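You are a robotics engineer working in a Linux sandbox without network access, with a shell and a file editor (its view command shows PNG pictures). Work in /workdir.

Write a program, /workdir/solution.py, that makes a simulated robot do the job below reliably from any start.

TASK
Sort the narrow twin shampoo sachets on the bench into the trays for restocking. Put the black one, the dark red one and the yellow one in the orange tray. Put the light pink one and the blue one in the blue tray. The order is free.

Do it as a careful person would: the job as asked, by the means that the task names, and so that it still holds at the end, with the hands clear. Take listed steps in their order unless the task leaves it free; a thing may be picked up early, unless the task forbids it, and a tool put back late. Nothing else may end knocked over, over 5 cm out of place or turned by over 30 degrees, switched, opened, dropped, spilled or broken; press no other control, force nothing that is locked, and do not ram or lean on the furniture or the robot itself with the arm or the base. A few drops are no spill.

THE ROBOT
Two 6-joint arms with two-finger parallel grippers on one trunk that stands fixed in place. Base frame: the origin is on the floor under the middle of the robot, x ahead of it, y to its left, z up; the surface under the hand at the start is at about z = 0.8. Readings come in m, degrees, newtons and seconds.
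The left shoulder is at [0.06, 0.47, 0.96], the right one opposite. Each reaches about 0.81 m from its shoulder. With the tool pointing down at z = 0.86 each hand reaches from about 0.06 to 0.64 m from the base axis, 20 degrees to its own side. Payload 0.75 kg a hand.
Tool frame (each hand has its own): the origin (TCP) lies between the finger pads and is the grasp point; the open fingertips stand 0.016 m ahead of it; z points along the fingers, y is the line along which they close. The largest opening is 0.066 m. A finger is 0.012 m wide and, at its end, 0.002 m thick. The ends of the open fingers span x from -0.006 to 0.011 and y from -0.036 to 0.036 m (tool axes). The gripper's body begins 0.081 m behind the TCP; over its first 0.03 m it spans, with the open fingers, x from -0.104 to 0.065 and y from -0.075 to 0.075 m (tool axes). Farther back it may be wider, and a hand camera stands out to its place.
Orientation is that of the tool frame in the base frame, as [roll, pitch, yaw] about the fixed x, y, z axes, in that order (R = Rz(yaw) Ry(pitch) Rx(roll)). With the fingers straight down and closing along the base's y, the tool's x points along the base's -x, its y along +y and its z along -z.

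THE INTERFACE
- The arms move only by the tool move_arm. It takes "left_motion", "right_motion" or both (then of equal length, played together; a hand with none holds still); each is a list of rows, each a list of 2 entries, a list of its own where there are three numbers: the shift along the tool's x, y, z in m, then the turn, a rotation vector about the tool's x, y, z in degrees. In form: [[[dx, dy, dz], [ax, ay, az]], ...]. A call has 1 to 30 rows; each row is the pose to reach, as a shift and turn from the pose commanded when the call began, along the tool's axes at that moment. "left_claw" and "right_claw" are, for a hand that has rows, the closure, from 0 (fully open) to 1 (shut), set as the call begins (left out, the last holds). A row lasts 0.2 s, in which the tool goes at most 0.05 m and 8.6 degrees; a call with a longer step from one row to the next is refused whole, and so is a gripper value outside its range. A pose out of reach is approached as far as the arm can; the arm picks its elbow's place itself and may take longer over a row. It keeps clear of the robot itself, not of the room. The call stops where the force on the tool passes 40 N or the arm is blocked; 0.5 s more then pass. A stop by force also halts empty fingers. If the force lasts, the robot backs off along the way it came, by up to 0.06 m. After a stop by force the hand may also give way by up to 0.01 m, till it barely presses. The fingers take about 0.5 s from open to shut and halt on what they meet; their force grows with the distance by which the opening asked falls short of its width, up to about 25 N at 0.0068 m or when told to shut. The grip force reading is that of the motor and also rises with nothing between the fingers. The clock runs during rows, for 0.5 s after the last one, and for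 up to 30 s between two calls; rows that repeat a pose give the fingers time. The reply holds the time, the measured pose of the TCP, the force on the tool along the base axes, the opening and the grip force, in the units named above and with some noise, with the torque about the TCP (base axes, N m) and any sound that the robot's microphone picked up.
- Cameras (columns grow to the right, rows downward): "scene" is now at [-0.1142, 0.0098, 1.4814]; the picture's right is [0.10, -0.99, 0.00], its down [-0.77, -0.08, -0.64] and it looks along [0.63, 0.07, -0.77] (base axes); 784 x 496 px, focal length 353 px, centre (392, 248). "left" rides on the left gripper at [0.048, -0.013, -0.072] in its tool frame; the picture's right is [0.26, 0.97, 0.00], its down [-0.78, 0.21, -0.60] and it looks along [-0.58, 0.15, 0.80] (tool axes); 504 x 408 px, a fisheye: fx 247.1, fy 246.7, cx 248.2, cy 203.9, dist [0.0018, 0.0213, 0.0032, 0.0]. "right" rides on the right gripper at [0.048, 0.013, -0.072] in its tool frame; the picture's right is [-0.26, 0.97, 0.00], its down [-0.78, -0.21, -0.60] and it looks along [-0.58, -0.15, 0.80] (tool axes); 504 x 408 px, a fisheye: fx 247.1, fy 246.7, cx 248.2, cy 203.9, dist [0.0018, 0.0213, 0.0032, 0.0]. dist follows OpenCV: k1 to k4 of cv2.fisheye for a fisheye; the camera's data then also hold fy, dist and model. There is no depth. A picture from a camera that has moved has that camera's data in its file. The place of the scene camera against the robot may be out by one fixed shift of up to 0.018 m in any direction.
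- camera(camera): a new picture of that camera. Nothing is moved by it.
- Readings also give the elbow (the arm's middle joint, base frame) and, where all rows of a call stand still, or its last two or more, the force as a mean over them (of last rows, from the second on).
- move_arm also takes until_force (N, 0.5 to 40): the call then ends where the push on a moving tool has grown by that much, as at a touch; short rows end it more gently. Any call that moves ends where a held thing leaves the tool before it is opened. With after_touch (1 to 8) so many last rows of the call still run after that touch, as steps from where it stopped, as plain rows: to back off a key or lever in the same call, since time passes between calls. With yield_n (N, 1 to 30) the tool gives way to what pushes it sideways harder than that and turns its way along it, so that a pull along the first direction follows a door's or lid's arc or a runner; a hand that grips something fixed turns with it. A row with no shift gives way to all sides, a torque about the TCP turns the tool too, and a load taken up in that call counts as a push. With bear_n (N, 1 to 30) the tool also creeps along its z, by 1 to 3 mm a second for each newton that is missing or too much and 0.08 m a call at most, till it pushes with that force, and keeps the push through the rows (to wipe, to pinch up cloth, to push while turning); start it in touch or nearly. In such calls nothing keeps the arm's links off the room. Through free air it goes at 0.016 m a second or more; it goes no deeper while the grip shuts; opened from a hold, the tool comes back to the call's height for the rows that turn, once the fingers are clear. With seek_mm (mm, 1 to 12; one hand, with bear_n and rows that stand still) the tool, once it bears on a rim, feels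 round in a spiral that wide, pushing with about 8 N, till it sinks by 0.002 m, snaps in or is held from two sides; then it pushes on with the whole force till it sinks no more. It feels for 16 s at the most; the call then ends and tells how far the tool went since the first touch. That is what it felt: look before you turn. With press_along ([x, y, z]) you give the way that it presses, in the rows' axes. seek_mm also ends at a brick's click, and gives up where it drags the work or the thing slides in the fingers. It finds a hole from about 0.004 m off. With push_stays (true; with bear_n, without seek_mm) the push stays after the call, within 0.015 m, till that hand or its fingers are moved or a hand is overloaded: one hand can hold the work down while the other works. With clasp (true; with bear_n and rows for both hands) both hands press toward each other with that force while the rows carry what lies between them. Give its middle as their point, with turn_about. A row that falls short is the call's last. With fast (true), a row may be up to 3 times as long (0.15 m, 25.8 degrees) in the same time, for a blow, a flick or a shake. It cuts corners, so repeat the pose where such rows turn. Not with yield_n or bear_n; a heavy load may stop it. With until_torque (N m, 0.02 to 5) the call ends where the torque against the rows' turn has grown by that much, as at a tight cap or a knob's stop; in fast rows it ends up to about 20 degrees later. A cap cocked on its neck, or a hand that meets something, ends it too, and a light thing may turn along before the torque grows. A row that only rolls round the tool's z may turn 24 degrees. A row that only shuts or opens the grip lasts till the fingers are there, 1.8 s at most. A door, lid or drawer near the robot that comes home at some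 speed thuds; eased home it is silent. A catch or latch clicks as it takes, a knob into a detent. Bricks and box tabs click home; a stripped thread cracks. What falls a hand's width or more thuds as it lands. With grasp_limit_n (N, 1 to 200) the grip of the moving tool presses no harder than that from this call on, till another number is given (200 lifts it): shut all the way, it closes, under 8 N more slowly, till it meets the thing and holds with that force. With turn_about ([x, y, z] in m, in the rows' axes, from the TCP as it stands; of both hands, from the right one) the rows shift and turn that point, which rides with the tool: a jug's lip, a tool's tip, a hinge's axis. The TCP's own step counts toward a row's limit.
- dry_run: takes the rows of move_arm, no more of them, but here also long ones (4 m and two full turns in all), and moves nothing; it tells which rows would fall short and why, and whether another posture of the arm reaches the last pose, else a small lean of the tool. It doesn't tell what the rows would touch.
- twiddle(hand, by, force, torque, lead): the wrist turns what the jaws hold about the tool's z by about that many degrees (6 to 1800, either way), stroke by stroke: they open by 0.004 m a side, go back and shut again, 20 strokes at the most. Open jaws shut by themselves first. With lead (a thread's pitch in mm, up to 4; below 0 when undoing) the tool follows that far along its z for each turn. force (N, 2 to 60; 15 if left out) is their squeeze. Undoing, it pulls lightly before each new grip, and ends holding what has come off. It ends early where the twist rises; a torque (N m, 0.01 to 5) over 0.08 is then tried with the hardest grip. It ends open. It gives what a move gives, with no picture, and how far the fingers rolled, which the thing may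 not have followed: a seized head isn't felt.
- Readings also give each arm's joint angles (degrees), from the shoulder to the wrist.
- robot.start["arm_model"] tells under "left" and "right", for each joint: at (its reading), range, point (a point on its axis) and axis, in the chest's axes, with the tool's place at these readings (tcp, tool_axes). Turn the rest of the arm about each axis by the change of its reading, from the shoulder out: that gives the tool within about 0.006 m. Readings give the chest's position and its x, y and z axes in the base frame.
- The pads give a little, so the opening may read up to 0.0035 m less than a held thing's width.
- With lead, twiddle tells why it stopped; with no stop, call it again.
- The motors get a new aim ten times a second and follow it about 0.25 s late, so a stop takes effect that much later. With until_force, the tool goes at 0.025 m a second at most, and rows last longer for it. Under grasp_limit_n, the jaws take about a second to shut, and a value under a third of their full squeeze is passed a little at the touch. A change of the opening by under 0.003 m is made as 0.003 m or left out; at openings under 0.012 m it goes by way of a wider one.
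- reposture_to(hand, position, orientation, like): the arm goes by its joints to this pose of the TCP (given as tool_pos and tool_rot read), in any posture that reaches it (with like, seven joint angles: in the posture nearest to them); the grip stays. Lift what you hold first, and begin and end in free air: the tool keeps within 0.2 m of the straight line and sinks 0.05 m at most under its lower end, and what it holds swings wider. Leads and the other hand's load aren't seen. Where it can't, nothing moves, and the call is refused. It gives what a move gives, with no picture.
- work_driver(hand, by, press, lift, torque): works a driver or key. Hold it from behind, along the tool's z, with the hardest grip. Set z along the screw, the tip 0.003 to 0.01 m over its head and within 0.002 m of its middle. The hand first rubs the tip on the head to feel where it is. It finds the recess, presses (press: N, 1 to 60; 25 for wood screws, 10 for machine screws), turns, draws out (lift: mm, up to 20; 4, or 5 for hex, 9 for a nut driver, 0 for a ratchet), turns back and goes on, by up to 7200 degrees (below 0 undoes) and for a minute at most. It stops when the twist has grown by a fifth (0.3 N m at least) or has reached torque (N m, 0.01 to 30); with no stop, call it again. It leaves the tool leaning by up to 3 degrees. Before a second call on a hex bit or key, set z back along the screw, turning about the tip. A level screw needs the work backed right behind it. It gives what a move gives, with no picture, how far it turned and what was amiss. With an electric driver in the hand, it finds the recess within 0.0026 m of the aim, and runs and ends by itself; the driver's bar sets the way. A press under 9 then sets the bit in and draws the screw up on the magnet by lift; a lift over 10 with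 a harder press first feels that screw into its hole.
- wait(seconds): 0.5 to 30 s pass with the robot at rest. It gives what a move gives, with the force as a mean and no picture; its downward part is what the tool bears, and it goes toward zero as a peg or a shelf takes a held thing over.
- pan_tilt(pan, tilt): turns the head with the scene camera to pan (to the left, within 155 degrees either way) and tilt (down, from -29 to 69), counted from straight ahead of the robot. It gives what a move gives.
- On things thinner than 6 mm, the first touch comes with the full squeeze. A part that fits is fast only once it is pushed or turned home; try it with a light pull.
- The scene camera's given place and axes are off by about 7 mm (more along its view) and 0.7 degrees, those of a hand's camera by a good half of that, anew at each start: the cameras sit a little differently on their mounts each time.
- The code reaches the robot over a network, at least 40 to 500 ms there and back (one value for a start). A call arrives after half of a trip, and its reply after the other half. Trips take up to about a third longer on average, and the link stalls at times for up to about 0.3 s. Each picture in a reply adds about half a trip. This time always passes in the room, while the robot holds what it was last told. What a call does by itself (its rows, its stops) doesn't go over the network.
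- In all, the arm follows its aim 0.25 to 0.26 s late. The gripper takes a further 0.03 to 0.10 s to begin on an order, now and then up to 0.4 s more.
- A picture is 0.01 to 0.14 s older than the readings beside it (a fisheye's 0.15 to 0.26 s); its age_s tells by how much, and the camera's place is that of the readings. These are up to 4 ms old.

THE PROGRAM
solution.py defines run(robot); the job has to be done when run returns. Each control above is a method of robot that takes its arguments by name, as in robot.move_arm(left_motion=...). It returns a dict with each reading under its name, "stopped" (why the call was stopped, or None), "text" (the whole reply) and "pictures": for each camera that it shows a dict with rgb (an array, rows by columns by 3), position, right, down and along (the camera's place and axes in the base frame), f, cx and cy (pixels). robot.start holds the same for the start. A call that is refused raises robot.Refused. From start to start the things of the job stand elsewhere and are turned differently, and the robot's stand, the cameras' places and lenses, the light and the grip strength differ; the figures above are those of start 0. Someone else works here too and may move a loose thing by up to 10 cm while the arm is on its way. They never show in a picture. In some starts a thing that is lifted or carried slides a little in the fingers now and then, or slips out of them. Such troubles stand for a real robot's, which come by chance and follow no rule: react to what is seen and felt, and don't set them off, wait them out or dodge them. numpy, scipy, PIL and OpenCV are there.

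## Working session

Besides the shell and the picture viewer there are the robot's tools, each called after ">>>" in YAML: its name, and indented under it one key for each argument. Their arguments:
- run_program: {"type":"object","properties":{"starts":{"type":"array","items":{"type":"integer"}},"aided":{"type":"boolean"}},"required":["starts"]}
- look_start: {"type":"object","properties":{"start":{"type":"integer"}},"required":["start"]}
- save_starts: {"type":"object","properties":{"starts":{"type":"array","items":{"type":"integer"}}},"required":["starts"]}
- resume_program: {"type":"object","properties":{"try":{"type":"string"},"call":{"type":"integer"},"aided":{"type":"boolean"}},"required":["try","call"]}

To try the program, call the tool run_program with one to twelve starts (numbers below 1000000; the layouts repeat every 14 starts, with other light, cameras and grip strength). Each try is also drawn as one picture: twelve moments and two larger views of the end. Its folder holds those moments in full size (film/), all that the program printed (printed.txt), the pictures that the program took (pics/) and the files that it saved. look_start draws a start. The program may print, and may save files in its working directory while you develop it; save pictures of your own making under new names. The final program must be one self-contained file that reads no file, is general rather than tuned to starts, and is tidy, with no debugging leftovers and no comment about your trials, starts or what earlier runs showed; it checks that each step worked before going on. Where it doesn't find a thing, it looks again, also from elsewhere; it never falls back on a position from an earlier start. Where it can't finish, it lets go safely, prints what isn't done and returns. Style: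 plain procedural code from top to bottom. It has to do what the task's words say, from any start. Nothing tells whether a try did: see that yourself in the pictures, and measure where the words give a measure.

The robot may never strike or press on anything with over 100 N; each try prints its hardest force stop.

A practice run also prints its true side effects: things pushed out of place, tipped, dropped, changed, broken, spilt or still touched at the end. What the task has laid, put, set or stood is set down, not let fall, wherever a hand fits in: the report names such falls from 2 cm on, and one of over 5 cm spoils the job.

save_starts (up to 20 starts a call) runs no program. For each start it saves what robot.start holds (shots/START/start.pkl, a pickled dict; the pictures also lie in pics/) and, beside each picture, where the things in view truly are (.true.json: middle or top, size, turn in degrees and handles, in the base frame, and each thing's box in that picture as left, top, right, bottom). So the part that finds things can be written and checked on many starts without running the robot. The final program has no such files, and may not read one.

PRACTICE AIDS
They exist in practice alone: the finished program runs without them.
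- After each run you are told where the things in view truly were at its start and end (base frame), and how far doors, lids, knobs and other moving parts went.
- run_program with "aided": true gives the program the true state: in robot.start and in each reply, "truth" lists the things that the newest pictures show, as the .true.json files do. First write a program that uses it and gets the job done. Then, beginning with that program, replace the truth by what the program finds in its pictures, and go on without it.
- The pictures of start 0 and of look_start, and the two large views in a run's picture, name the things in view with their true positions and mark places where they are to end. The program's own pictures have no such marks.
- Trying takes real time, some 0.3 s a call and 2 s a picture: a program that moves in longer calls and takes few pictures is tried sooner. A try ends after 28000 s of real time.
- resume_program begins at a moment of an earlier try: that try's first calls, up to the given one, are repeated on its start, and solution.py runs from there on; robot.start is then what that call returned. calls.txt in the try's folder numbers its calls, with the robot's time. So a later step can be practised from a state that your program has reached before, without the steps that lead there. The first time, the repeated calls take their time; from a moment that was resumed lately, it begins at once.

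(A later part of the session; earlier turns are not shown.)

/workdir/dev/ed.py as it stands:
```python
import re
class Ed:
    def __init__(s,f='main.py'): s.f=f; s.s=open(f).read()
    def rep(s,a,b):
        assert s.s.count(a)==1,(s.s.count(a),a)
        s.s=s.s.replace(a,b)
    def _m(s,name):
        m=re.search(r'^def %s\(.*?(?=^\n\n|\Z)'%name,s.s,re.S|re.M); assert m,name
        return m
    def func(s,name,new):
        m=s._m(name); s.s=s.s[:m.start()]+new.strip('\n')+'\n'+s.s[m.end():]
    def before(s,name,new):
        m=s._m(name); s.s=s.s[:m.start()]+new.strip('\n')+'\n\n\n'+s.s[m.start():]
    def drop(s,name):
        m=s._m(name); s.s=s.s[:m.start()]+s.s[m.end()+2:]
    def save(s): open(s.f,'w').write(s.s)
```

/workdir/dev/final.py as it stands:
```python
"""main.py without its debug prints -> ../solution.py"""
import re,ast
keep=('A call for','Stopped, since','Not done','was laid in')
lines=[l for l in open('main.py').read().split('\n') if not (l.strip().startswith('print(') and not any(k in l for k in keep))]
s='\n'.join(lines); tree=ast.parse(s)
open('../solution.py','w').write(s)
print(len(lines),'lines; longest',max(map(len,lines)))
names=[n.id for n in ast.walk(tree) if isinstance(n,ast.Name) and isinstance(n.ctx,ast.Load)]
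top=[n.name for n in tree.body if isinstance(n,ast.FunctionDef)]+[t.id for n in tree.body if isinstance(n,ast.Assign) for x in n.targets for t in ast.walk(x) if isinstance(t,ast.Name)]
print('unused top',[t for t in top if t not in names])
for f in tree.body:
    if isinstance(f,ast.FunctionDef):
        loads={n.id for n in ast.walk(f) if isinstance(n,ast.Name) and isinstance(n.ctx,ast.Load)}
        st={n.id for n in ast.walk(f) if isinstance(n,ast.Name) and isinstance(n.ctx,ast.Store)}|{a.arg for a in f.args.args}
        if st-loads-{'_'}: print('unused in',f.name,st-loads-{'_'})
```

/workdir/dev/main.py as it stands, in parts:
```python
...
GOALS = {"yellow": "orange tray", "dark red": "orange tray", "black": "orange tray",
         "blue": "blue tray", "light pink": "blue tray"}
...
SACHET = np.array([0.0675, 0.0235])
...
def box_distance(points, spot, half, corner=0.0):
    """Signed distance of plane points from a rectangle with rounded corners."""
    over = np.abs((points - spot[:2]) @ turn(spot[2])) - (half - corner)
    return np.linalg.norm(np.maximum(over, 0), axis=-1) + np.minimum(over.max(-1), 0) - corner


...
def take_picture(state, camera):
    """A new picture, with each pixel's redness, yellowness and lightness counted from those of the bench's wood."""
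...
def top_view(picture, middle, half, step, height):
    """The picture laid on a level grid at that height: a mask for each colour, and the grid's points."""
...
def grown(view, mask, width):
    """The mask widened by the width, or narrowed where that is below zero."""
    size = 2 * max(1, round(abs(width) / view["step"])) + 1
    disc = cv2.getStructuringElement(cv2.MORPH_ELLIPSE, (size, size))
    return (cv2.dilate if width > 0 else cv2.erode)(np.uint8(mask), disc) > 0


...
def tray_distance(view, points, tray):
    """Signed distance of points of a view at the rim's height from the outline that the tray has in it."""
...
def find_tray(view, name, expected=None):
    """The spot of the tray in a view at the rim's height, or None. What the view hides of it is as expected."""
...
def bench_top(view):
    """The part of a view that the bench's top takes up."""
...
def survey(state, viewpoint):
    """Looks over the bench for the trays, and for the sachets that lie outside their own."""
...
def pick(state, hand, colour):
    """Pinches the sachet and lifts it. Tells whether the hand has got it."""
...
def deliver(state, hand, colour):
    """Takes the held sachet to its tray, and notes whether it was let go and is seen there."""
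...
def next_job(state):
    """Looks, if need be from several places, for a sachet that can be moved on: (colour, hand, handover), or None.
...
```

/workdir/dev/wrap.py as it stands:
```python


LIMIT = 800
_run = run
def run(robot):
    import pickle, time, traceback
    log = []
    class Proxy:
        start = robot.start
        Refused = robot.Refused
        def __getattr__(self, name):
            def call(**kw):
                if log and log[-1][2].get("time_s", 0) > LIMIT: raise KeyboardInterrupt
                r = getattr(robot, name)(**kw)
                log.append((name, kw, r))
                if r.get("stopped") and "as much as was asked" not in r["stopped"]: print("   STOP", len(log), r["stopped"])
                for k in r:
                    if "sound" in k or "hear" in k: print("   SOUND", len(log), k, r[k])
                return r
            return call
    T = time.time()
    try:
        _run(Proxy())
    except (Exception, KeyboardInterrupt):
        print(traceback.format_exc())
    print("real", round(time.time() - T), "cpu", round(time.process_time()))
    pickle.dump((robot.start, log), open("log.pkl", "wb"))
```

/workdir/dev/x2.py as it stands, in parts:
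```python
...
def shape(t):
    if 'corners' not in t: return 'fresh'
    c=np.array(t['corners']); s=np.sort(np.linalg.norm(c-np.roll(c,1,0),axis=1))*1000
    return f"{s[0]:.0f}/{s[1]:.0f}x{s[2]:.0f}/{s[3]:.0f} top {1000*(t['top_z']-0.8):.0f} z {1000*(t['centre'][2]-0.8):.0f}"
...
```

View /workdir/my/a.png

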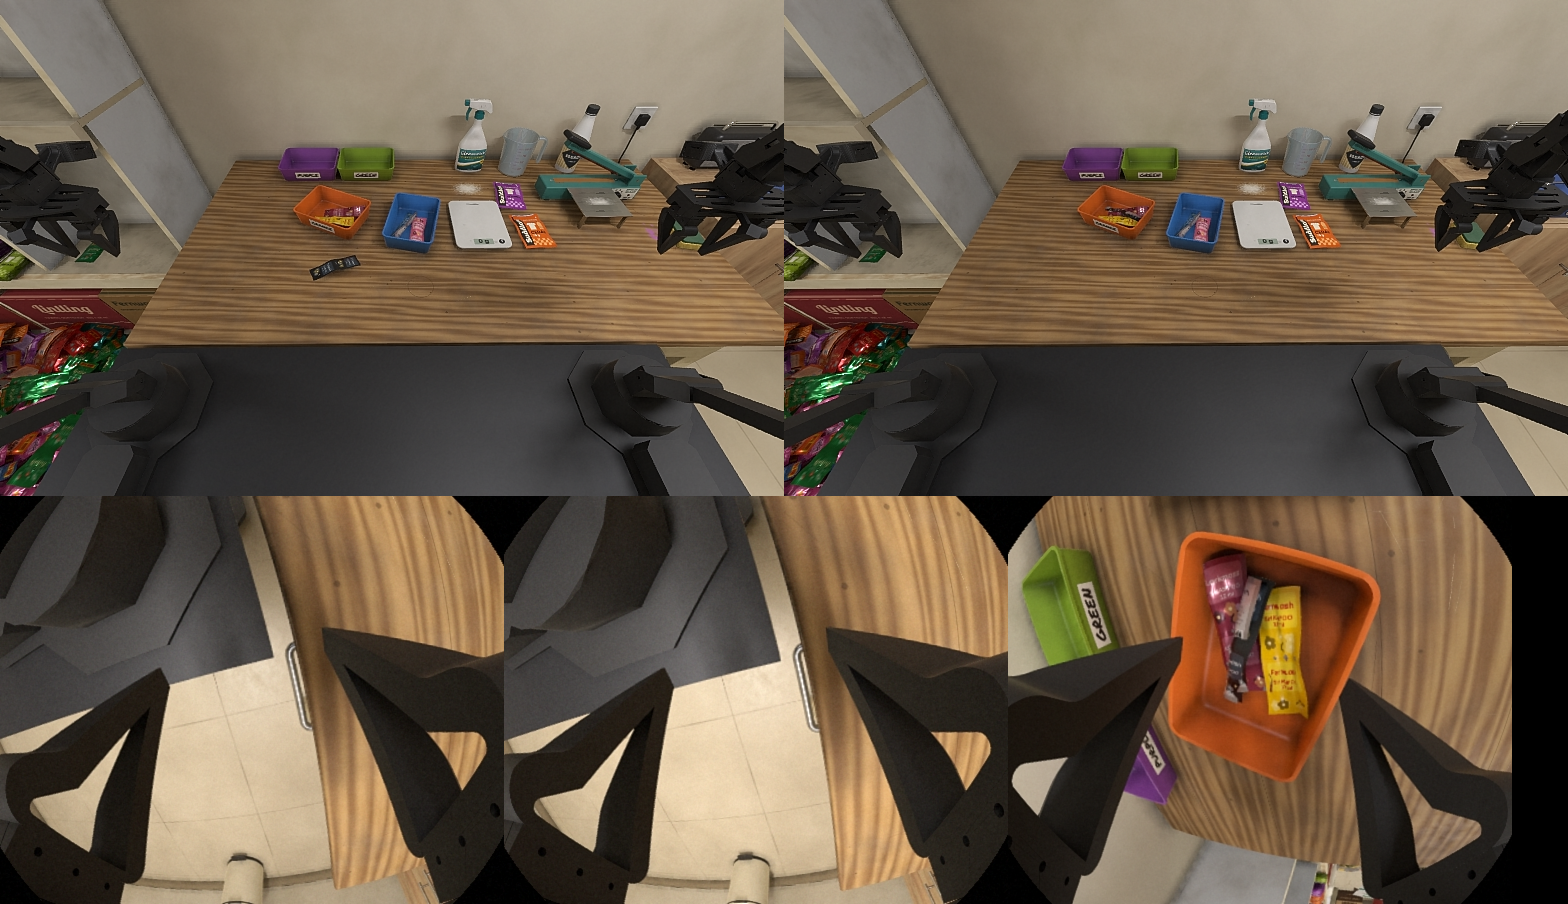

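```bash
cd /workdir/dev; cat > sv.py <<'EOF'
"""sv.py RUN : replays the scene surveys of a run from its pictures (no job state)"""
import sys,glob,json,pickle,numpy as np,cv2,importlib
M=importlib.import_module('main')
st,_=pickle.load(open('/workdir/runs/023_start32/log.pkl','rb'))
def load(f):
    p=json.load(open(f[:-4]+'.json')); p['rgb']=cv2.imread(f)[...,::-1].copy(); return p
class R:
    start=st
    def camera(s,camera): return {'pictures':{camera:load(s.f)}}
def fresh():
    r=R()
    return r,{"robot":r,"reading":st,"wood":{},"offsets":[],"trays":{},"sachets":{},"looks":{},"tries":dict.fromkeys(M.GOALS,0),"handled":set(),"done":{},"first hand":{},"doubted":[]}
M.overview=lambda state,v:M.take_picture(state,'scene')
if __name__=='__main__':
  for run in sys.argv[1:]:
    r,s=fresh(); print(run)
    for f in sorted(glob.glob(f'/workdir/runs/{run}/pics/*_scene.png'))[1:]:
        r.f=f; M.survey(s,f.split('/')[-1][:3])
EOF
python sv.py 024_start52 | sed "s/'orange tray.*'blue tray': [^]]*]//"; cat > t44.py <<'EOF'
from sv import *
r,s=fresh(); r.f='/workdir/runs/024_start52/pics/188_scene.png'; M.survey(s,0); v=s['view']
im=np.zeros(v['wood'].shape+(3,),np.uint8); im[v['wood']]=(60,110,160); im[v['black']]=(255,255,255); im[v['pale']]=(128,128,128)
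im[M.bench_top(v)&~M.grown(v,M.bench_top(v),-0.003)]=(0,255,0)
cv2.imwrite('/workdir/my/a.png',cv2.resize(im[::-1,::-1],None,fx=2,fy=2,interpolation=cv2.INTER_NEAREST))
EOF
python t44.py
```

```text
024_start52
survey 007 {, 'yellow': [0.481, 0.449, 147.718], 'dark red': [0.319, 0.34, 41.379], 'black': [0.169, -0.552, 89.477], 'blue': [0.333, 0.031, 102.554], 'light pink': [0.384, -0.27, 110.287]} {}
survey 053 {, 'dark red': [0.319, 0.341, 41.43], 'black': [0.169, -0.554, 89.121], 'blue': [0.333, 0.031, 102.576], 'light pink': [0.385, -0.27, 109.72]} {}
survey 101 {, 'black': [0.169, -0.552, 89.17], 'blue': [0.333, 0.031, 102.554], 'light pink': [0.384, -0.27, 110.022]} {}
survey 145 {, 'black': [0.169, -0.552, 89.076], 'blue': [0.333, 0.031, 102.662]} {}
survey 188 {, 'black': [0.168, -0.557, 90.269]} {}
survey 194 {, 'black': [0.426, 0.166, 114.071]} {}
survey 236 {, 'black': [0.169, -0.553, 89.317]} {}
survey 241 {, 'black': [0.169, -0.554, 89.073]} {}
survey 246 {, 'black': [0.169, -0.552, 89.259]} {}
survey 251 {, 'black': [0.169, -0.552, 89.082]} {}
survey 256 {, 'black': [0.168, -0.557, 90.286]} {}
survey 258 {, 'black': [0.712, -0.615, 24.071]} {}
survey 260 {, 'black': [0.165, -0.558, 89.802]} {}
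survey 0 {'orange tray': [0.636, 0.191, 244.158], 'blue tray': [0.588, -0.064, 166.958], 'black': [0.426, 0.165, 113.894]} {}
```

View /workdir/my/a.png

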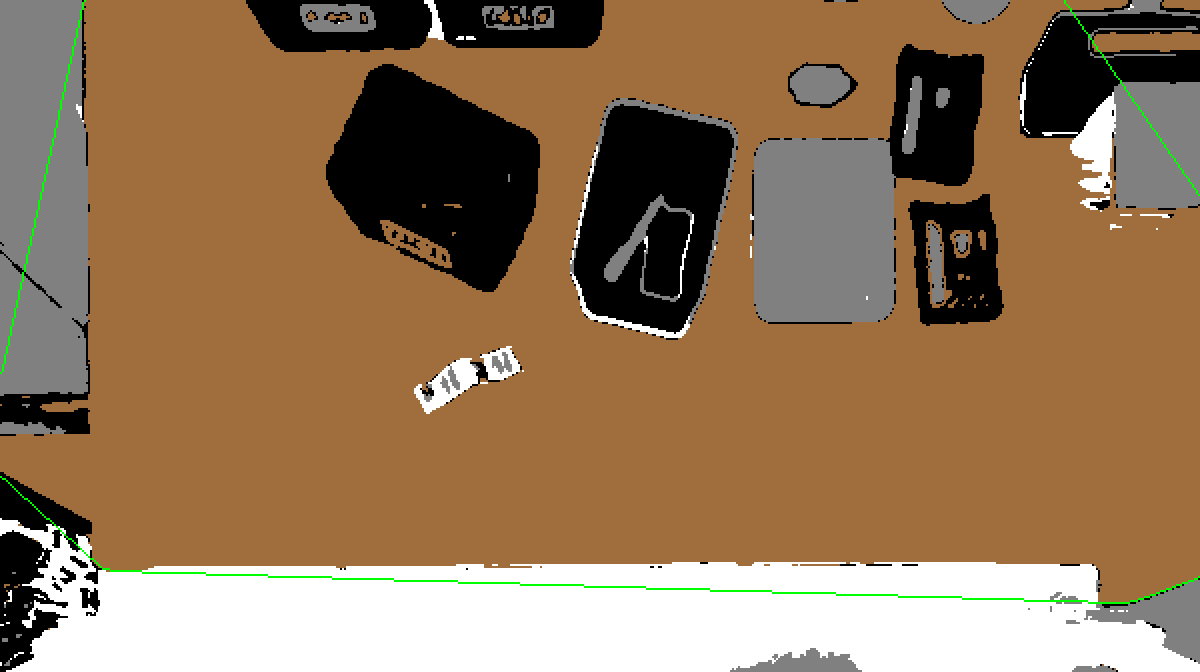

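```bash
cd /workdir/dev; cat > e52.py <<'EOF'
from ed import Ed
e=Ed()
e.rep('''    coloured &= ~grown(view, grown(view, coloured, -0.036), 0.04)  # too wide for a sachet
''','''    solid = coloured | (view["pale"] & grown(view, grown(view, coloured, 0.015), -0.015))
    coloured &= ~grown(view, grown(view, solid, -0.036), 0.04)  # too wide for a sachet
''')
e.rep('''    found, taken = {}, np.zeros_like(near)
''','''    found, taken = {}, np.zeros_like(near)
    for spot in state["tried in vain"]:
        taken |= box_distance(view["points"], spot, SACHET) < 0.01
''')
e.rep('''    state["done"] = {colour: seen for colour, seen in state["done"].items() if colour not in found}
''','')
e.rep('''            state["handled"].add(colour)
''','''            state["handled"].add(colour)
            state["done"].pop(colour, None)
''')
e.rep('''    Easy ones come first, and one that has to lie on top of others comes last.
''','''    Easy ones come first, and one that has to lie on top of others comes last.
    Spots at which a hand got nothing are only tried again when nothing else is found.
''')
e.rep('''        if all(state["done"].get(colour) for colour in GOALS):
            break
    return None
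''','''        if not state["sachets"] and all(state["done"].get(colour) for colour in GOALS):
            return None
    if not state["tried in vain"]:
        return None
    state["tried in vain"].clear()
    return next_job(state)
''')
e.rep('''            got_it = pick(state, hand, colour)
            if got_it and handover is None:
                deliver(state, hand, colour)
            elif got_it:
                lay_on_bench''','''            if not pick(state, hand, colour):
                state["tried in vain"].append(state["sachets"][colour])
            elif handover is None:
                deliver(state, hand, colour)
            else:
                lay_on_bench''')
e.rep('''"tries": dict.fromkeys(GOALS, 0), "handled": set(),
''','''"tries": dict.fromkeys(GOALS, 0), "handled": set(), "tried in vain": [],
''')
e.rep('''        if colour not in state["done"]:
            print(f"Not done''','''        if colour not in state["done"] or colour in state["sachets"]:
            print(f"Not done''')
e.save()
EOF
PYTHONPATH=. python e52.py; cat > reg.py <<'EOF'
"""reg.py MODULE prefixes : stateless surveys of all scene pictures -> pickle"""
import sys,glob,json,pickle,numpy as np,cv2,importlib,io,contextlib
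cv2.setNumThreads(1)
M=importlib.import_module(sys.argv[1])
st,_=pickle.load(open('/workdir/runs/023_start32/log.pkl','rb'))
class R:
    start=st
    def camera(s,camera):
        p=json.load(open(s.f[:-4]+'.json')); p['rgb']=cv2.imread(s.f)[...,::-1].copy(); return {'pictures':{camera:p}}
M.overview=lambda state,v:M.take_picture(state,'scene')
out={}
for pre in sys.argv[2:]:
  for d in sorted(glob.glob(f'/workdir/runs/{pre}*')):
    fs=sorted(glob.glob(d+'/pics/*_scene.png'))[1:]
    for f in fs[:1]+fs[5:8]:
        r=R(); r.f=f
        s={"robot":r,"reading":st,"wood":{},"offsets":[],"trays":{},"sachets":{},"looks":{},"handled":set(),"done":{},"tried in vain":[]}
        with contextlib.redirect_stdout(io.StringIO()): M.survey(s,0)
        out[d.split('/')[-1]+':'+f.split('/')[-1][:3]]=s['sachets']
pickle.dump(out,open(f'reg_{sys.argv[1]}.pkl','wb'))
EOF
(OMP_NUM_THREADS=1 python reg.py main_v9 024 023 020 017 016 &  OMP_NUM_THREADS=1 python reg.py main 024 023 020 017 016; wait); cat > regc.py <<'EOF'
import pickle,numpy as np
a,b=(pickle.load(open(f'reg_{m}.pkl','rb')) for m in('main_v9','main'))
first=set()
for k in a:
    run=k.split(':')[0]; isfirst=run not in first; first.add(run)
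    d={c:(a[k].get(c),b[k].get(c)) for c in set(a[k])|set(b[k]) if c not in a[k] or c not in b[k] or np.abs(a[k][c]-b[k][c])[:2].max()>0.003}
    if d: print('DIFF',k,{c:[None if x is None else x.round(3).tolist() for x in v] for c,v in d.items()})
    if isfirst and len(b[k])!=5: print('FIRST',k,list(b[k]))
    if not isfirst and b[k]: print('  later',k,{c:v.round(2).tolist() for c,v in b[k].items()})
print(len(a))
EOF
python regc.py
```

```text
  later 024_start42:209 {'black': [0.37, 0.16, 6.01]}
DIFF 024_start46:233 {'black': [[0.17, -0.579, 86.901], None]}
DIFF 024_start47:195 {'black': [[0.161, -0.565, 88.677], [0.713, -0.68, 18.035]]}
  later 024_start47:195 {'yellow': [0.39, 0.28, 26.06], 'black': [0.71, -0.68, 18.03]}
DIFF 024_start47:238 {'black': [[0.161, -0.565, 88.678], [0.713, -0.678, 18.333]]}
  later 024_start47:238 {'black': [0.71, -0.68, 18.33]}
  later 024_start48:230 {'black': [0.71, -0.67, 15.26]}
  later 024_start49:224 {'yellow': [0.28, -0.01, 134.68], 'black': [0.15, -0.56, 88.0]}
DIFF 024_start49:264 {'black': [[0.147, -0.562, 88.309], None]}
DIFF 024_start51:200 {'black': [[0.163, -0.561, 86.527], None]}
  later 024_start51:200 {'dark red': [0.33, 0.16, 146.65]}
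DIFF 024_start51:240 {'black': [[0.164, -0.562, 86.287], None]}
DIFF 024_start52:007 {'black': [[0.169, -0.552, 89.477], [0.426, 0.165, 113.841]]}
  later 024_start52:194 {'black': [0.43, 0.17, 114.07]}
DIFF 024_start52:236 {'black': [[0.169, -0.553, 89.317], None]}
DIFF 024_start52:241 {'black': [[0.169, -0.554, 89.073], None]}
DIFF 023_start32:245 {'black': [[0.164, -0.579, 83.183], None]}
  later 023_start34:243 {'blue': [0.8, -0.63, 156.88]}
DIFF 023_start35:212 {'black': [[0.173, -0.555, 88.386], None]}
  later 023_start35:256 {'black': [0.62, 0.43, 0.8]}
  later 020_start31:234 {'blue': [0.83, -0.61, 93.83]}
  later 020_start34:236 {'blue': [0.8, -0.63, 154.88]}
  later 020_start34:238 {'blue': [0.8, -0.62, 165.86]}
  later 020_start35:215 {'yellow': [0.33, -0.01, 136.72], 'black': [0.6, 0.43, 0.25]}
  later 020_start35:256 {'black': [0.61, 0.43, -0.49]}
  later 020_start39:196 {'blue': [0.43, -0.01, 154.39]}
  later 020_start41:247 {'blue': [0.81, -0.6, 158.59]}
  later 017_start28:232 {'dark red': [0.26, 0.7, 60.35]}
  later 017_start30:235 {'black': [0.45, -0.12, 92.71]}
  later 017_start30:264 {'black': [0.32, 0.04, 60.82]}
  later 017_start30:287 {'black': [0.29, -0.01, 49.13]}
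  later 017_start31:195 {'black': [0.48, 0.15, 90.59]}
  later 016_start16:227 {'black': [0.46, -0.1, 94.89]}
  later 016_start16:255 {'black': [0.32, 0.04, 63.9]}
  later 016_start16:299 {'black': [0.36, 0.1, 169.27]}
DIFF 016_start18:241 {'black': [[0.17, -0.59, 88.066], None]}
  later 016_start20:225 {'black': [0.72, -0.68, 19.81]}
DIFF 016_start20:229 {'black': [[0.176, -0.563, 88.969], None]}
DIFF 016_start21:234 {'black': [[0.178, -0.592, 89.284], None]}
  later 016_start22:238 {'yellow': [0.56, 0.46, 90.59], 'blue': [0.84, -0.68, 176.38]}
  later 016_start22:276 {'blue': [0.84, -0.68, -2.85]}
107
```

```bash
cd /workdir/dev; sed -i 's/"doubted":\[\]/"tried in vain":[]/' sv.py; cat > t44.py <<'EOF'
from sv import *
ims=[]
for f in ('024_start49/pics/224','024_start52/pics/007','024_start47/pics/238'):
    r,s=fresh(); r.f=f'/workdir/runs/{f}_scene.png'; M.survey(s,0); v=s['view']
    im=np.zeros(v['wood'].shape+(3,),np.uint8); im[v['wood']]=(60,110,160); im[v['black']]=(255,255,255); im[v['pale']]=(128,128,128)
    im[M.bench_top(v)&~M.grown(v,M.bench_top(v),-0.003)]=(0,255,0)
    if 'black' in s['sachets']: im[np.abs(M.box_distance(v['points'],s['sachets']['black'],M.SACHET))<0.002]=(0,0,255)
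    ims.append(np.hstack([im[::-1,::-1],cv2.imread(r.f)[140:140+im.shape[0],100:]]))
cv2.imwrite('/workdir/my/a.png',np.vstack(ims))
EOF
python t44.py | cut -c1-50
```

```text
survey 0 {'orange tray': [0.56, -0.104, 164.306], 
survey 0 {'orange tray': [0.64, 0.185, 243.834], '
survey 0 {'orange tray': [0.631, 0.159, 210.318], 
```

View /workdir/my/a.png

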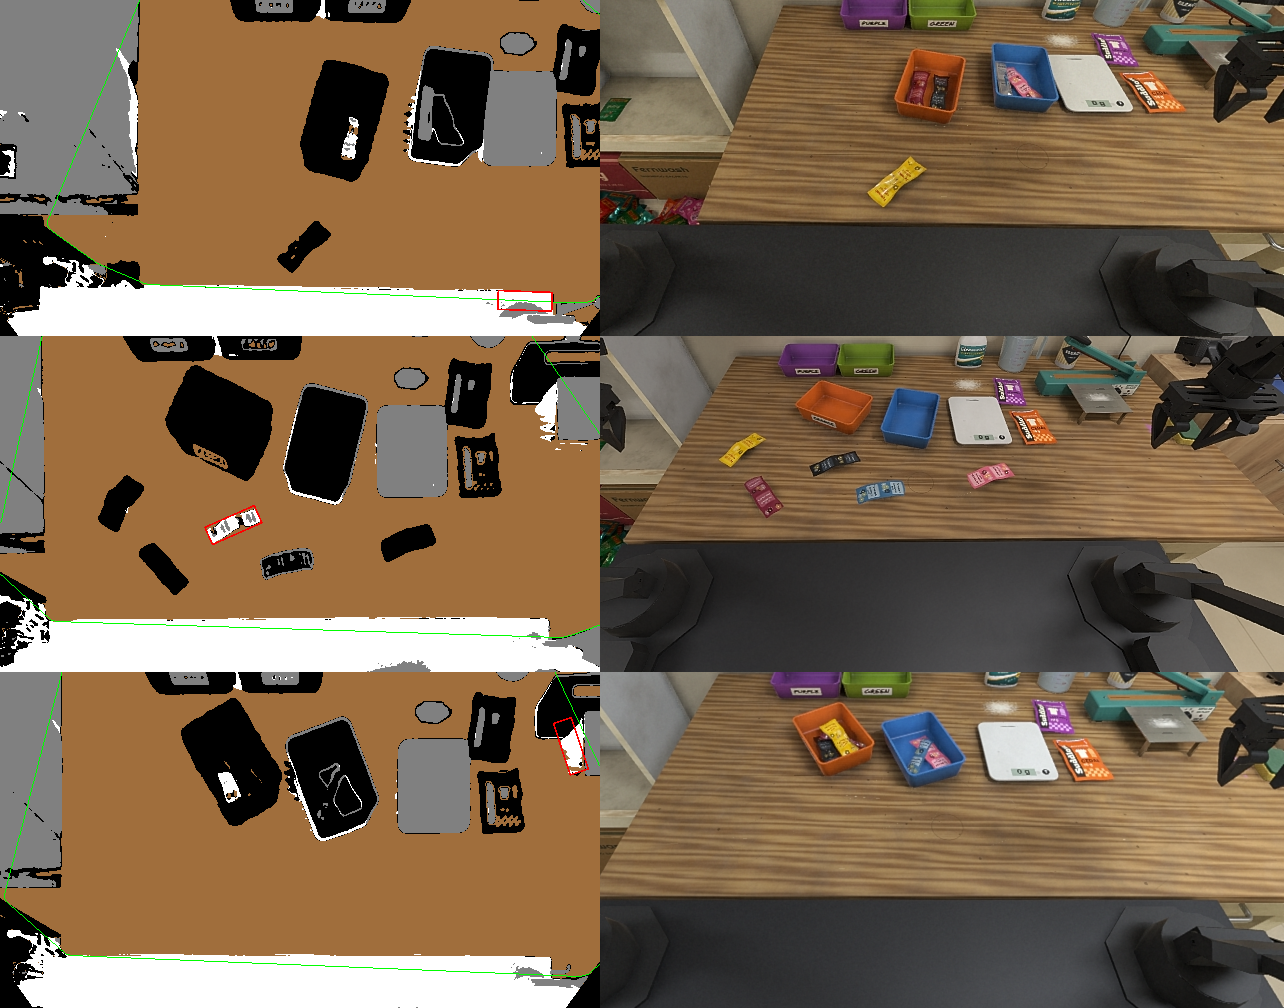

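```bash
cd /workdir/dev; sed 's/grown(view, grown(view, solid, -0.036), 0.04)/grown(view, grown(view, coloured, -0.036), 0.04)/' main.py | cat - wrap.py > ../solution.py; diff main.py ../solution.py | head -5
```

```text
556c556
<     coloured &= ~grown(view, grown(view, solid, -0.036), 0.04)  # too wide for a sachet
---
>     coloured &= ~grown(view, grown(view, coloured, -0.036), 0.04)  # too wide for a sachet
1040a1041,1067
```

>>> run_program:
  starts: [52]
  aided: true

```text
start 52: the program ran to its end; ended at 323 s after 196 calls; force stops 0; side effects: none; picture: runs/025_start52/film.png
truly, at the start (base frame, m): shampoo twin sachet middle [0.333, 0.027, 0.808], turned -168.0 degrees; softener tray middle [0.588, -0.067, 0.83], turned -14.0 degrees; shampoo twin sachet middle [0.325, 0.34, 0.809], turned -49.0 degrees; orange powder tray middle [0.639, 0.179, 0.83], turned -116.0 degrees; shampoo twin sachet middle [0.385, -0.279, 0.808], turned 19.0 degrees; shampoo twin sachet middle [0.429, 0.16, 0.809], turned -157.0 degrees; shampoo twin sachet middle [0.486, 0.443, 0.808], turned 56.0 degrees; middle bench drawer middle [0.407, -0.18, 0.664], slid to -0.0 (shut 0.0, open 0.33); kitchen scale tare button middle [0.514, -0.34, 0.819], slid to -0.0 (shut 0.0, open 0.002)
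truly, at the end (base frame, m): shampoo twin sachet middle [0.597, -0.051, 0.81]; softener tray middle [0.588, -0.067, 0.83], turned -14.0 degrees; shampoo twin sachet middle [0.658, 0.18, 0.81]; orange powder tray middle [0.637, 0.18, 0.83], turned -117.0 degrees; shampoo twin sachet middle [0.571, -0.085, 0.808]; shampoo twin sachet middle [0.668, 0.149, 0.814]; shampoo twin sachet middle [0.617, 0.192, 0.809]
truly, parts that move: middle bench drawer slides from 0 (shut) to 330 (open) mm: -0 at the start, -0 to -0 on the way, -0 at the end; kitchen scale tare button slides from 0 (shut) to 2 (open) mm: -0 at the start, -0 to -0 on the way, -0 at the end; left bench drawer slides from 0 (shut) to 330 (open) mm: 0 at the start, 0 to 0 on the way, 0 at the end; right bench drawer slides from 0 (shut) to 330 (open) mm: 0 at the start, 0 to 0 on the way, 0 at the end; spray bottle trigger turns from 0 (shut) to 20 (open) degrees: -0 at the start, -0 to -0 on the way, -0 at the end
} {}
('dark red', 'left', None) 65.9
    tilt [ 0.9 -0.2  1.3  0.3 -0.3  0.7] 0.97
  dark red: at the touch z 0.8170, off 0.0052 -0.0055, tilt [0.9 2.4] 
    pinch 0.0068 [-0.0028  0.0015  0.0002] 0.0065 0.7
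  tray [ 0.6347  0.1825 65.1373]
  close None
  release 9.3 [0.6532 0.1684 0.8428] [ 0.0002  0.0016 -0.0021] [ 23. -12.] 17.2
  in tray {'yellow': 0.79, 'dark red': 0.66, 'black': 0.0, 'blue': 0.0, 'light pink': 0.03, 'back': 0.0}
survey 0 {'orange tray': [0.638, 0.186, 243.568], 'blue tray': [0.592, -0.061, 166.341], 'black': [0.426, 0.165, 113.482], 'blue': [0.333, 0.031, 102.38], 'light pink': [0.384, -0.27, 110.035]} {}
('light pink', 'right', None) 131.5
    tilt [ 2.5  0.5  0.8 -0.1  0.  -0.1] 0.91
  light pink: at the touch z 0.8165, off 0.0013 0.0058, tilt [ 2.3 -1. ] 
    pinch 0.004 [-0.0007 -0.0009  0.0002] 0.0062 1.1
  tray [ 5.884000e-01 -7.200000e-02  1.674507e+02]
  close [ 5.875000e-01 -7.240000e-02  1.669045e+02]
  release 21.7 [ 0.5667 -0.0911  0.851 ] [0.0009 0.0005 0.0031] [14. 11.] 17.3
  in tray {'yellow': 0.0, 'dark red': 0.01, 'black': 0.05, 'blue': 0.0, 'light pink': 0.79, 'back': 0.04}
survey 0 {'orange tray': [0.638, 0.186, 243.633], 'blue tray': [0.591, -0.061, 166.362], 'black': [0.426, 0.165, 113.401], 'blue': [0.333, 0.031, 102.6]} {}
('blue', 'right', None) 192.9
    tilt [-0.7  0.7 -2.2  0.   0.  -0.1] 0.97
  blue: at the touch z 0.8189, off 0.0020 -0.0006, tilt [ 2.5 -0. ] 
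    pinch 0.0043 [-0.0013 -0.0015 -0.0001] 0.0065 2.1
  tray not seen 0
  tray not seen 0.04
  tray [ 5.900000e-01 -7.380000e-02  1.649474e+02]
  close [ 6.00800e-01 -3.09000e-02  9.41034e+01]
  release 9.6 [ 0.5942 -0.0511  0.8438] [ 0.0003 -0.0002 -0.0023] [25. 19.] 16.6
  in tray {'yellow': 0.0, 'dark red': 0.02, 'black': 0.05, 'blue': 0.51, 'light pink': 0.74, 'back': 0.19}
survey 0 {'orange tray': [0.638, 0.186, 243.552], 'blue tray': [0.592, -0.061, 166.334], 'black': [0.426, 0.165, 113.296]} {}
('black', 'left', None) 258.0
    tilt [-0.7 -0.  -0.1  0.2 -0.1  0.5] 0.95
  black: at the touch z 0.8179, off 0.0025 0.0025, tilt [0.4 2. ] 
    pinch 0.0043 [-0.0008 -0.0006 -0.0002] 0.0062 2.2
  tray [ 0.6329  0.1825 65.1984]
  close [ 0.6361  0.1811 66.1277]
  release 9.1 [0.6559 0.1693 0.8476] [-0.002   0.0007  0.0006] [ 22. -11.] 18.7
  in tray {'yellow': 0.75, 'dark red': 0.65, 'black': 0.0, 'blue': 0.0, 'light pink': 0.01, 'back': 0.29}
survey 0 {'orange tray': [0.638, 0.186, 243.655], 'blue tray': [0.591, -0.061, 166.308]} {}
real 758 cpu 58
```

```bash
cd /workdir/dev; python final.py; grep -v "tilt \|pinch\|close\|release" ../runs/025_start52/printed.txt | sed "s/'orange tray.*'blue tray': [^]]*]//" | cut -c1-200
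```

```text
1031 lines; longest 120
unused top ['run']
survey 0 {, 'yellow': [0.481, 0.449, 147.771], 'dark red': [0.319, 0.34, 41.455], 'black': [0.426, 0.165, 113.449], 'blue': [0.333, 0.031, 102.821], 'light pink': [0.384, -0.27, 110.072]} {}
('yellow', 'left', None) 8.1
  tray [ 0.6347  0.1828 65.7001]
  in tray {'yellow': 0.77, 'dark red': 0.0, 'black': 0.0, 'blue': 0.0, 'light pink': 0.0, 'back': 0.0}
survey 0 {, 'dark red': [0.319, 0.34, 41.436], 'black': [0.426, 0.165, 113.307], 'blue': [0.333, 0.031, 102.392], 'light pink': [0.384, -0.27, 109.984]} {}
('dark red', 'left', None) 65.9
  tray [ 0.6347  0.1825 65.1373]
  in tray {'yellow': 0.79, 'dark red': 0.66, 'black': 0.0, 'blue': 0.0, 'light pink': 0.03, 'back': 0.0}
survey 0 {, 'black': [0.426, 0.165, 113.482], 'blue': [0.333, 0.031, 102.38], 'light pink': [0.384, -0.27, 110.035]} {}
('light pink', 'right', None) 131.5
  tray [ 5.884000e-01 -7.200000e-02  1.674507e+02]
  in tray {'yellow': 0.0, 'dark red': 0.01, 'black': 0.05, 'blue': 0.0, 'light pink': 0.79, 'back': 0.04}
survey 0 {, 'black': [0.426, 0.165, 113.401], 'blue': [0.333, 0.031, 102.6]} {}
('blue', 'right', None) 192.9
  tray not seen 0
  tray not seen 0.04
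  tray [ 5.900000e-01 -7.380000e-02  1.649474e+02]
  in tray {'yellow': 0.0, 'dark red': 0.02, 'black': 0.05, 'blue': 0.51, 'light pink': 0.74, 'back': 0.19}
survey 0 {, 'black': [0.426, 0.165, 113.296]} {}
('black', 'left', None) 258.0
  tray [ 0.6329  0.1825 65.1984]
  in tray {'yellow': 0.75, 'dark red': 0.65, 'black': 0.0, 'blue': 0.0, 'light pink': 0.01, 'back': 0.29}
survey 0 {} {}
real 758 cpu 58
```

```bash
cd /workdir/dev; cat replay.py; python - <<'EOF'
import pickle
st,L=pickle.load(open('/workdir/runs/025_start52/log.pkl','rb'))
print([(i+1,kw['camera'],round(r['time_s'])) for i,(n,kw,r) in enumerate(L) if n=='camera' and 192<r['time_s']<260])
EOF
```

```text
"""replay.load(run, upto) -> (module, state) after replaying the run's own solution on its log"""
import sys,pickle,types,numpy as np,io,contextlib
np.set_printoptions(precision=4,suppress=True,linewidth=200)
def load(run,upto,quiet=True):
    st,L=pickle.load(open(f'/workdir/runs/{run}/log.pkl','rb'))
    src=open(f'/workdir/runs/{run}/solution.py').read().split('\nLIMIT = ')[0]
    M=types.ModuleType('m'); exec(src,M.__dict__)
    class Stop(BaseException): pass
    class R:
        start=st; n=0
        class Refused(Exception): pass
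        def __getattr__(s,name):
            def call(**kw):
                if R.n>=min(upto,len(L)):
                    f=sys._getframe(1)
                    R.frames=[]
                    while f: R.frames.append((f.f_code.co_name,dict(f.f_locals))); f=f.f_back
                    raise Stop
                n,k,r=L[R.n]; R.n+=1
                assert n==name,(R.n,n,name)
                return r
            return call
    try:
        with contextlib.redirect_stdout(io.StringIO() if quiet else sys.stdout): M.run(R())
    except Stop: pass
    S=[l['state'] for n,l in R.frames if 'state' in l][0]
    return M,S,dict(R.frames[::-1])Traceback (most recent call last):
  File "<stdin>", line 3, in <module>
KeyError: 'time_s'
```

```bash
cd /workdir/dev; python - <<'EOF'
import pickle
st,L=pickle.load(open('/workdir/runs/025_start52/log.pkl','rb'))
print([(i+1,kw['camera'],round(L[i-1][2].get('time_s',0))) for i,(n,kw,r) in enumerate(L) if n=='camera' and 192<L[i-1][2].get('time_s',0)<260])
EOF
```

```text
[(118, 'scene', 193), (121, 'right', 205), (123, 'right', 207), (125, 'right', 209), (130, 'right', 215), (137, 'right', 228), (139, 'right', 229), (142, 'right', 232), (144, 'right', 235), (156, 'right', 252), (159, 'scene', 258)]
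```

```bash
cd /workdir/dev; cat > t45.py <<'EOF'
import replay,numpy as np,cv2
ims=[]
for call in (137,139,142,144):
    M,S,F=replay.load('025_start52',call)
    pic=S['picture']; exp=np.array([0.588,-0.072,167.]); name='blue tray'
    v=M.top_view(pic,exp,0.26,0.002,M.RIM_Z)
    im=np.zeros(v['wood'].shape+(3,),np.uint8); im[v['seen']]=60; im[v['wood']]=(60,110,160); im[v[name]]=(255,80,0); im[v['blue']]=(255,220,150)
    fit=np.append(exp,0)
    im[np.abs(M.tray_distance(v,v['points'],exp))<0.001]=(0,0,255)
    d=M.tray_distance(v,v['points'][::2,::2],fit); own=v[name][::2,::2]
    print(call,M.find_tray(v,name,exp),'right',(own&(d<-.006)).sum(),'outside',(own&(d>.008)&(d<.04)).sum())
    ims.append(np.vstack([cv2.resize(pic['rgb'][...,::-1],(390,316)),cv2.resize(im[::-1,::-1],(390,390),interpolation=cv2.INTER_NEAREST)]))
cv2.imwrite('/workdir/my/a.png',np.hstack(ims))
EOF
python t45.py
```

```text
137 [  0.5878  -0.0718 166.4046] right 133 outside 0
139 None right 50 outside 0
142 [  0.5901  -0.0739 164.8247] right 184 outside 0
144 [  0.6063  -0.0393 210.2914] right 377 outside 2
```

View /workdir/my/a.png

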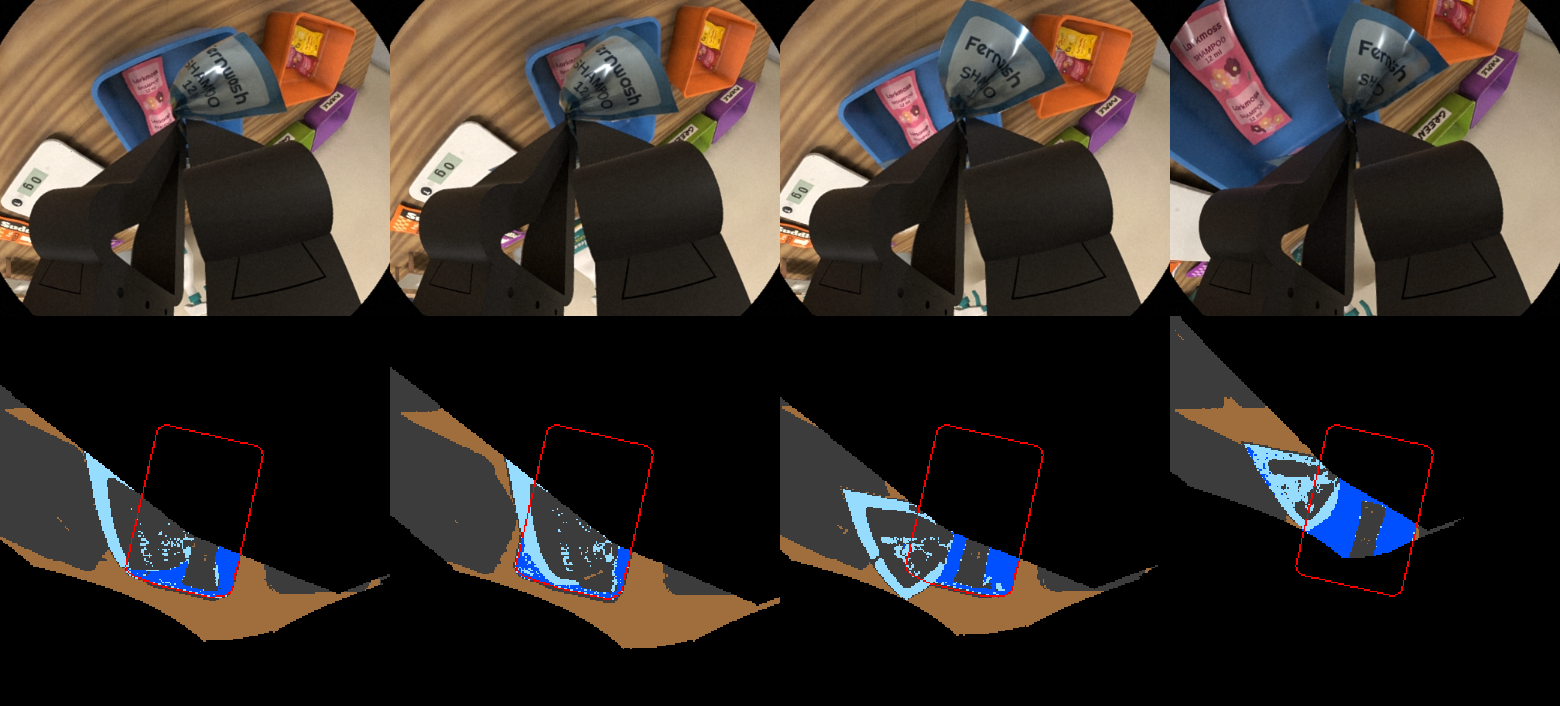

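```bash
cd /workdir; ls; ls dev; wc -l solution.py dev/main.py; ls runs | tail -5
```

```text
dev
my
pics
runs
shots
solution.py
start0
calib.py
cams.py
chk.py
crawl.py
e1.py
e2.py
e3.py
e4.py
e5.py
e50.py
e51.py
e52.py
e6.py
e7.py
e8.py
ed.py
ends.py
final.py
final_v9.py
flat.py
g2.py
grips.py
held.py
land.py
lib0.py
lib1.py
main.py
main_sweep.py
main_v1.py
main_v2.py
main_v3.py
main_v4.py
main_v5.py
main_v6.py
main_v7.py
main_v8hybrid.py
main_v9.py
mont.py
p1.py
pile.py
pv.py
pv2.py
reg.py
reg_main.pkl
reg_main_v9.pkl
regc.py
rel.py
replay.py
show.py
sol_v7dev.py
sv.py
t1.py
t10.py
t11.py
t12.py
t13.py
t14.py
t15.py
t16.py
t17.py
t18.py
t19.py
t2.py
t20.py
t21.py
t22.py
t23.py
t24.py
t25.py
t3.py
t30.py
t31.py
t32.py
t4.py
t40.py
t41.py
t42.py
t43.py
t44.py
t45.py
t5.py
t6.py
t7.py
t8.py
t9.py
vis0.py
wrap.py
x1.py
x2.py
  1030 solution.py
  1040 dev/main.py
  2070 total
024_start50
024_start51
024_start52
024_start53
025_start52
```

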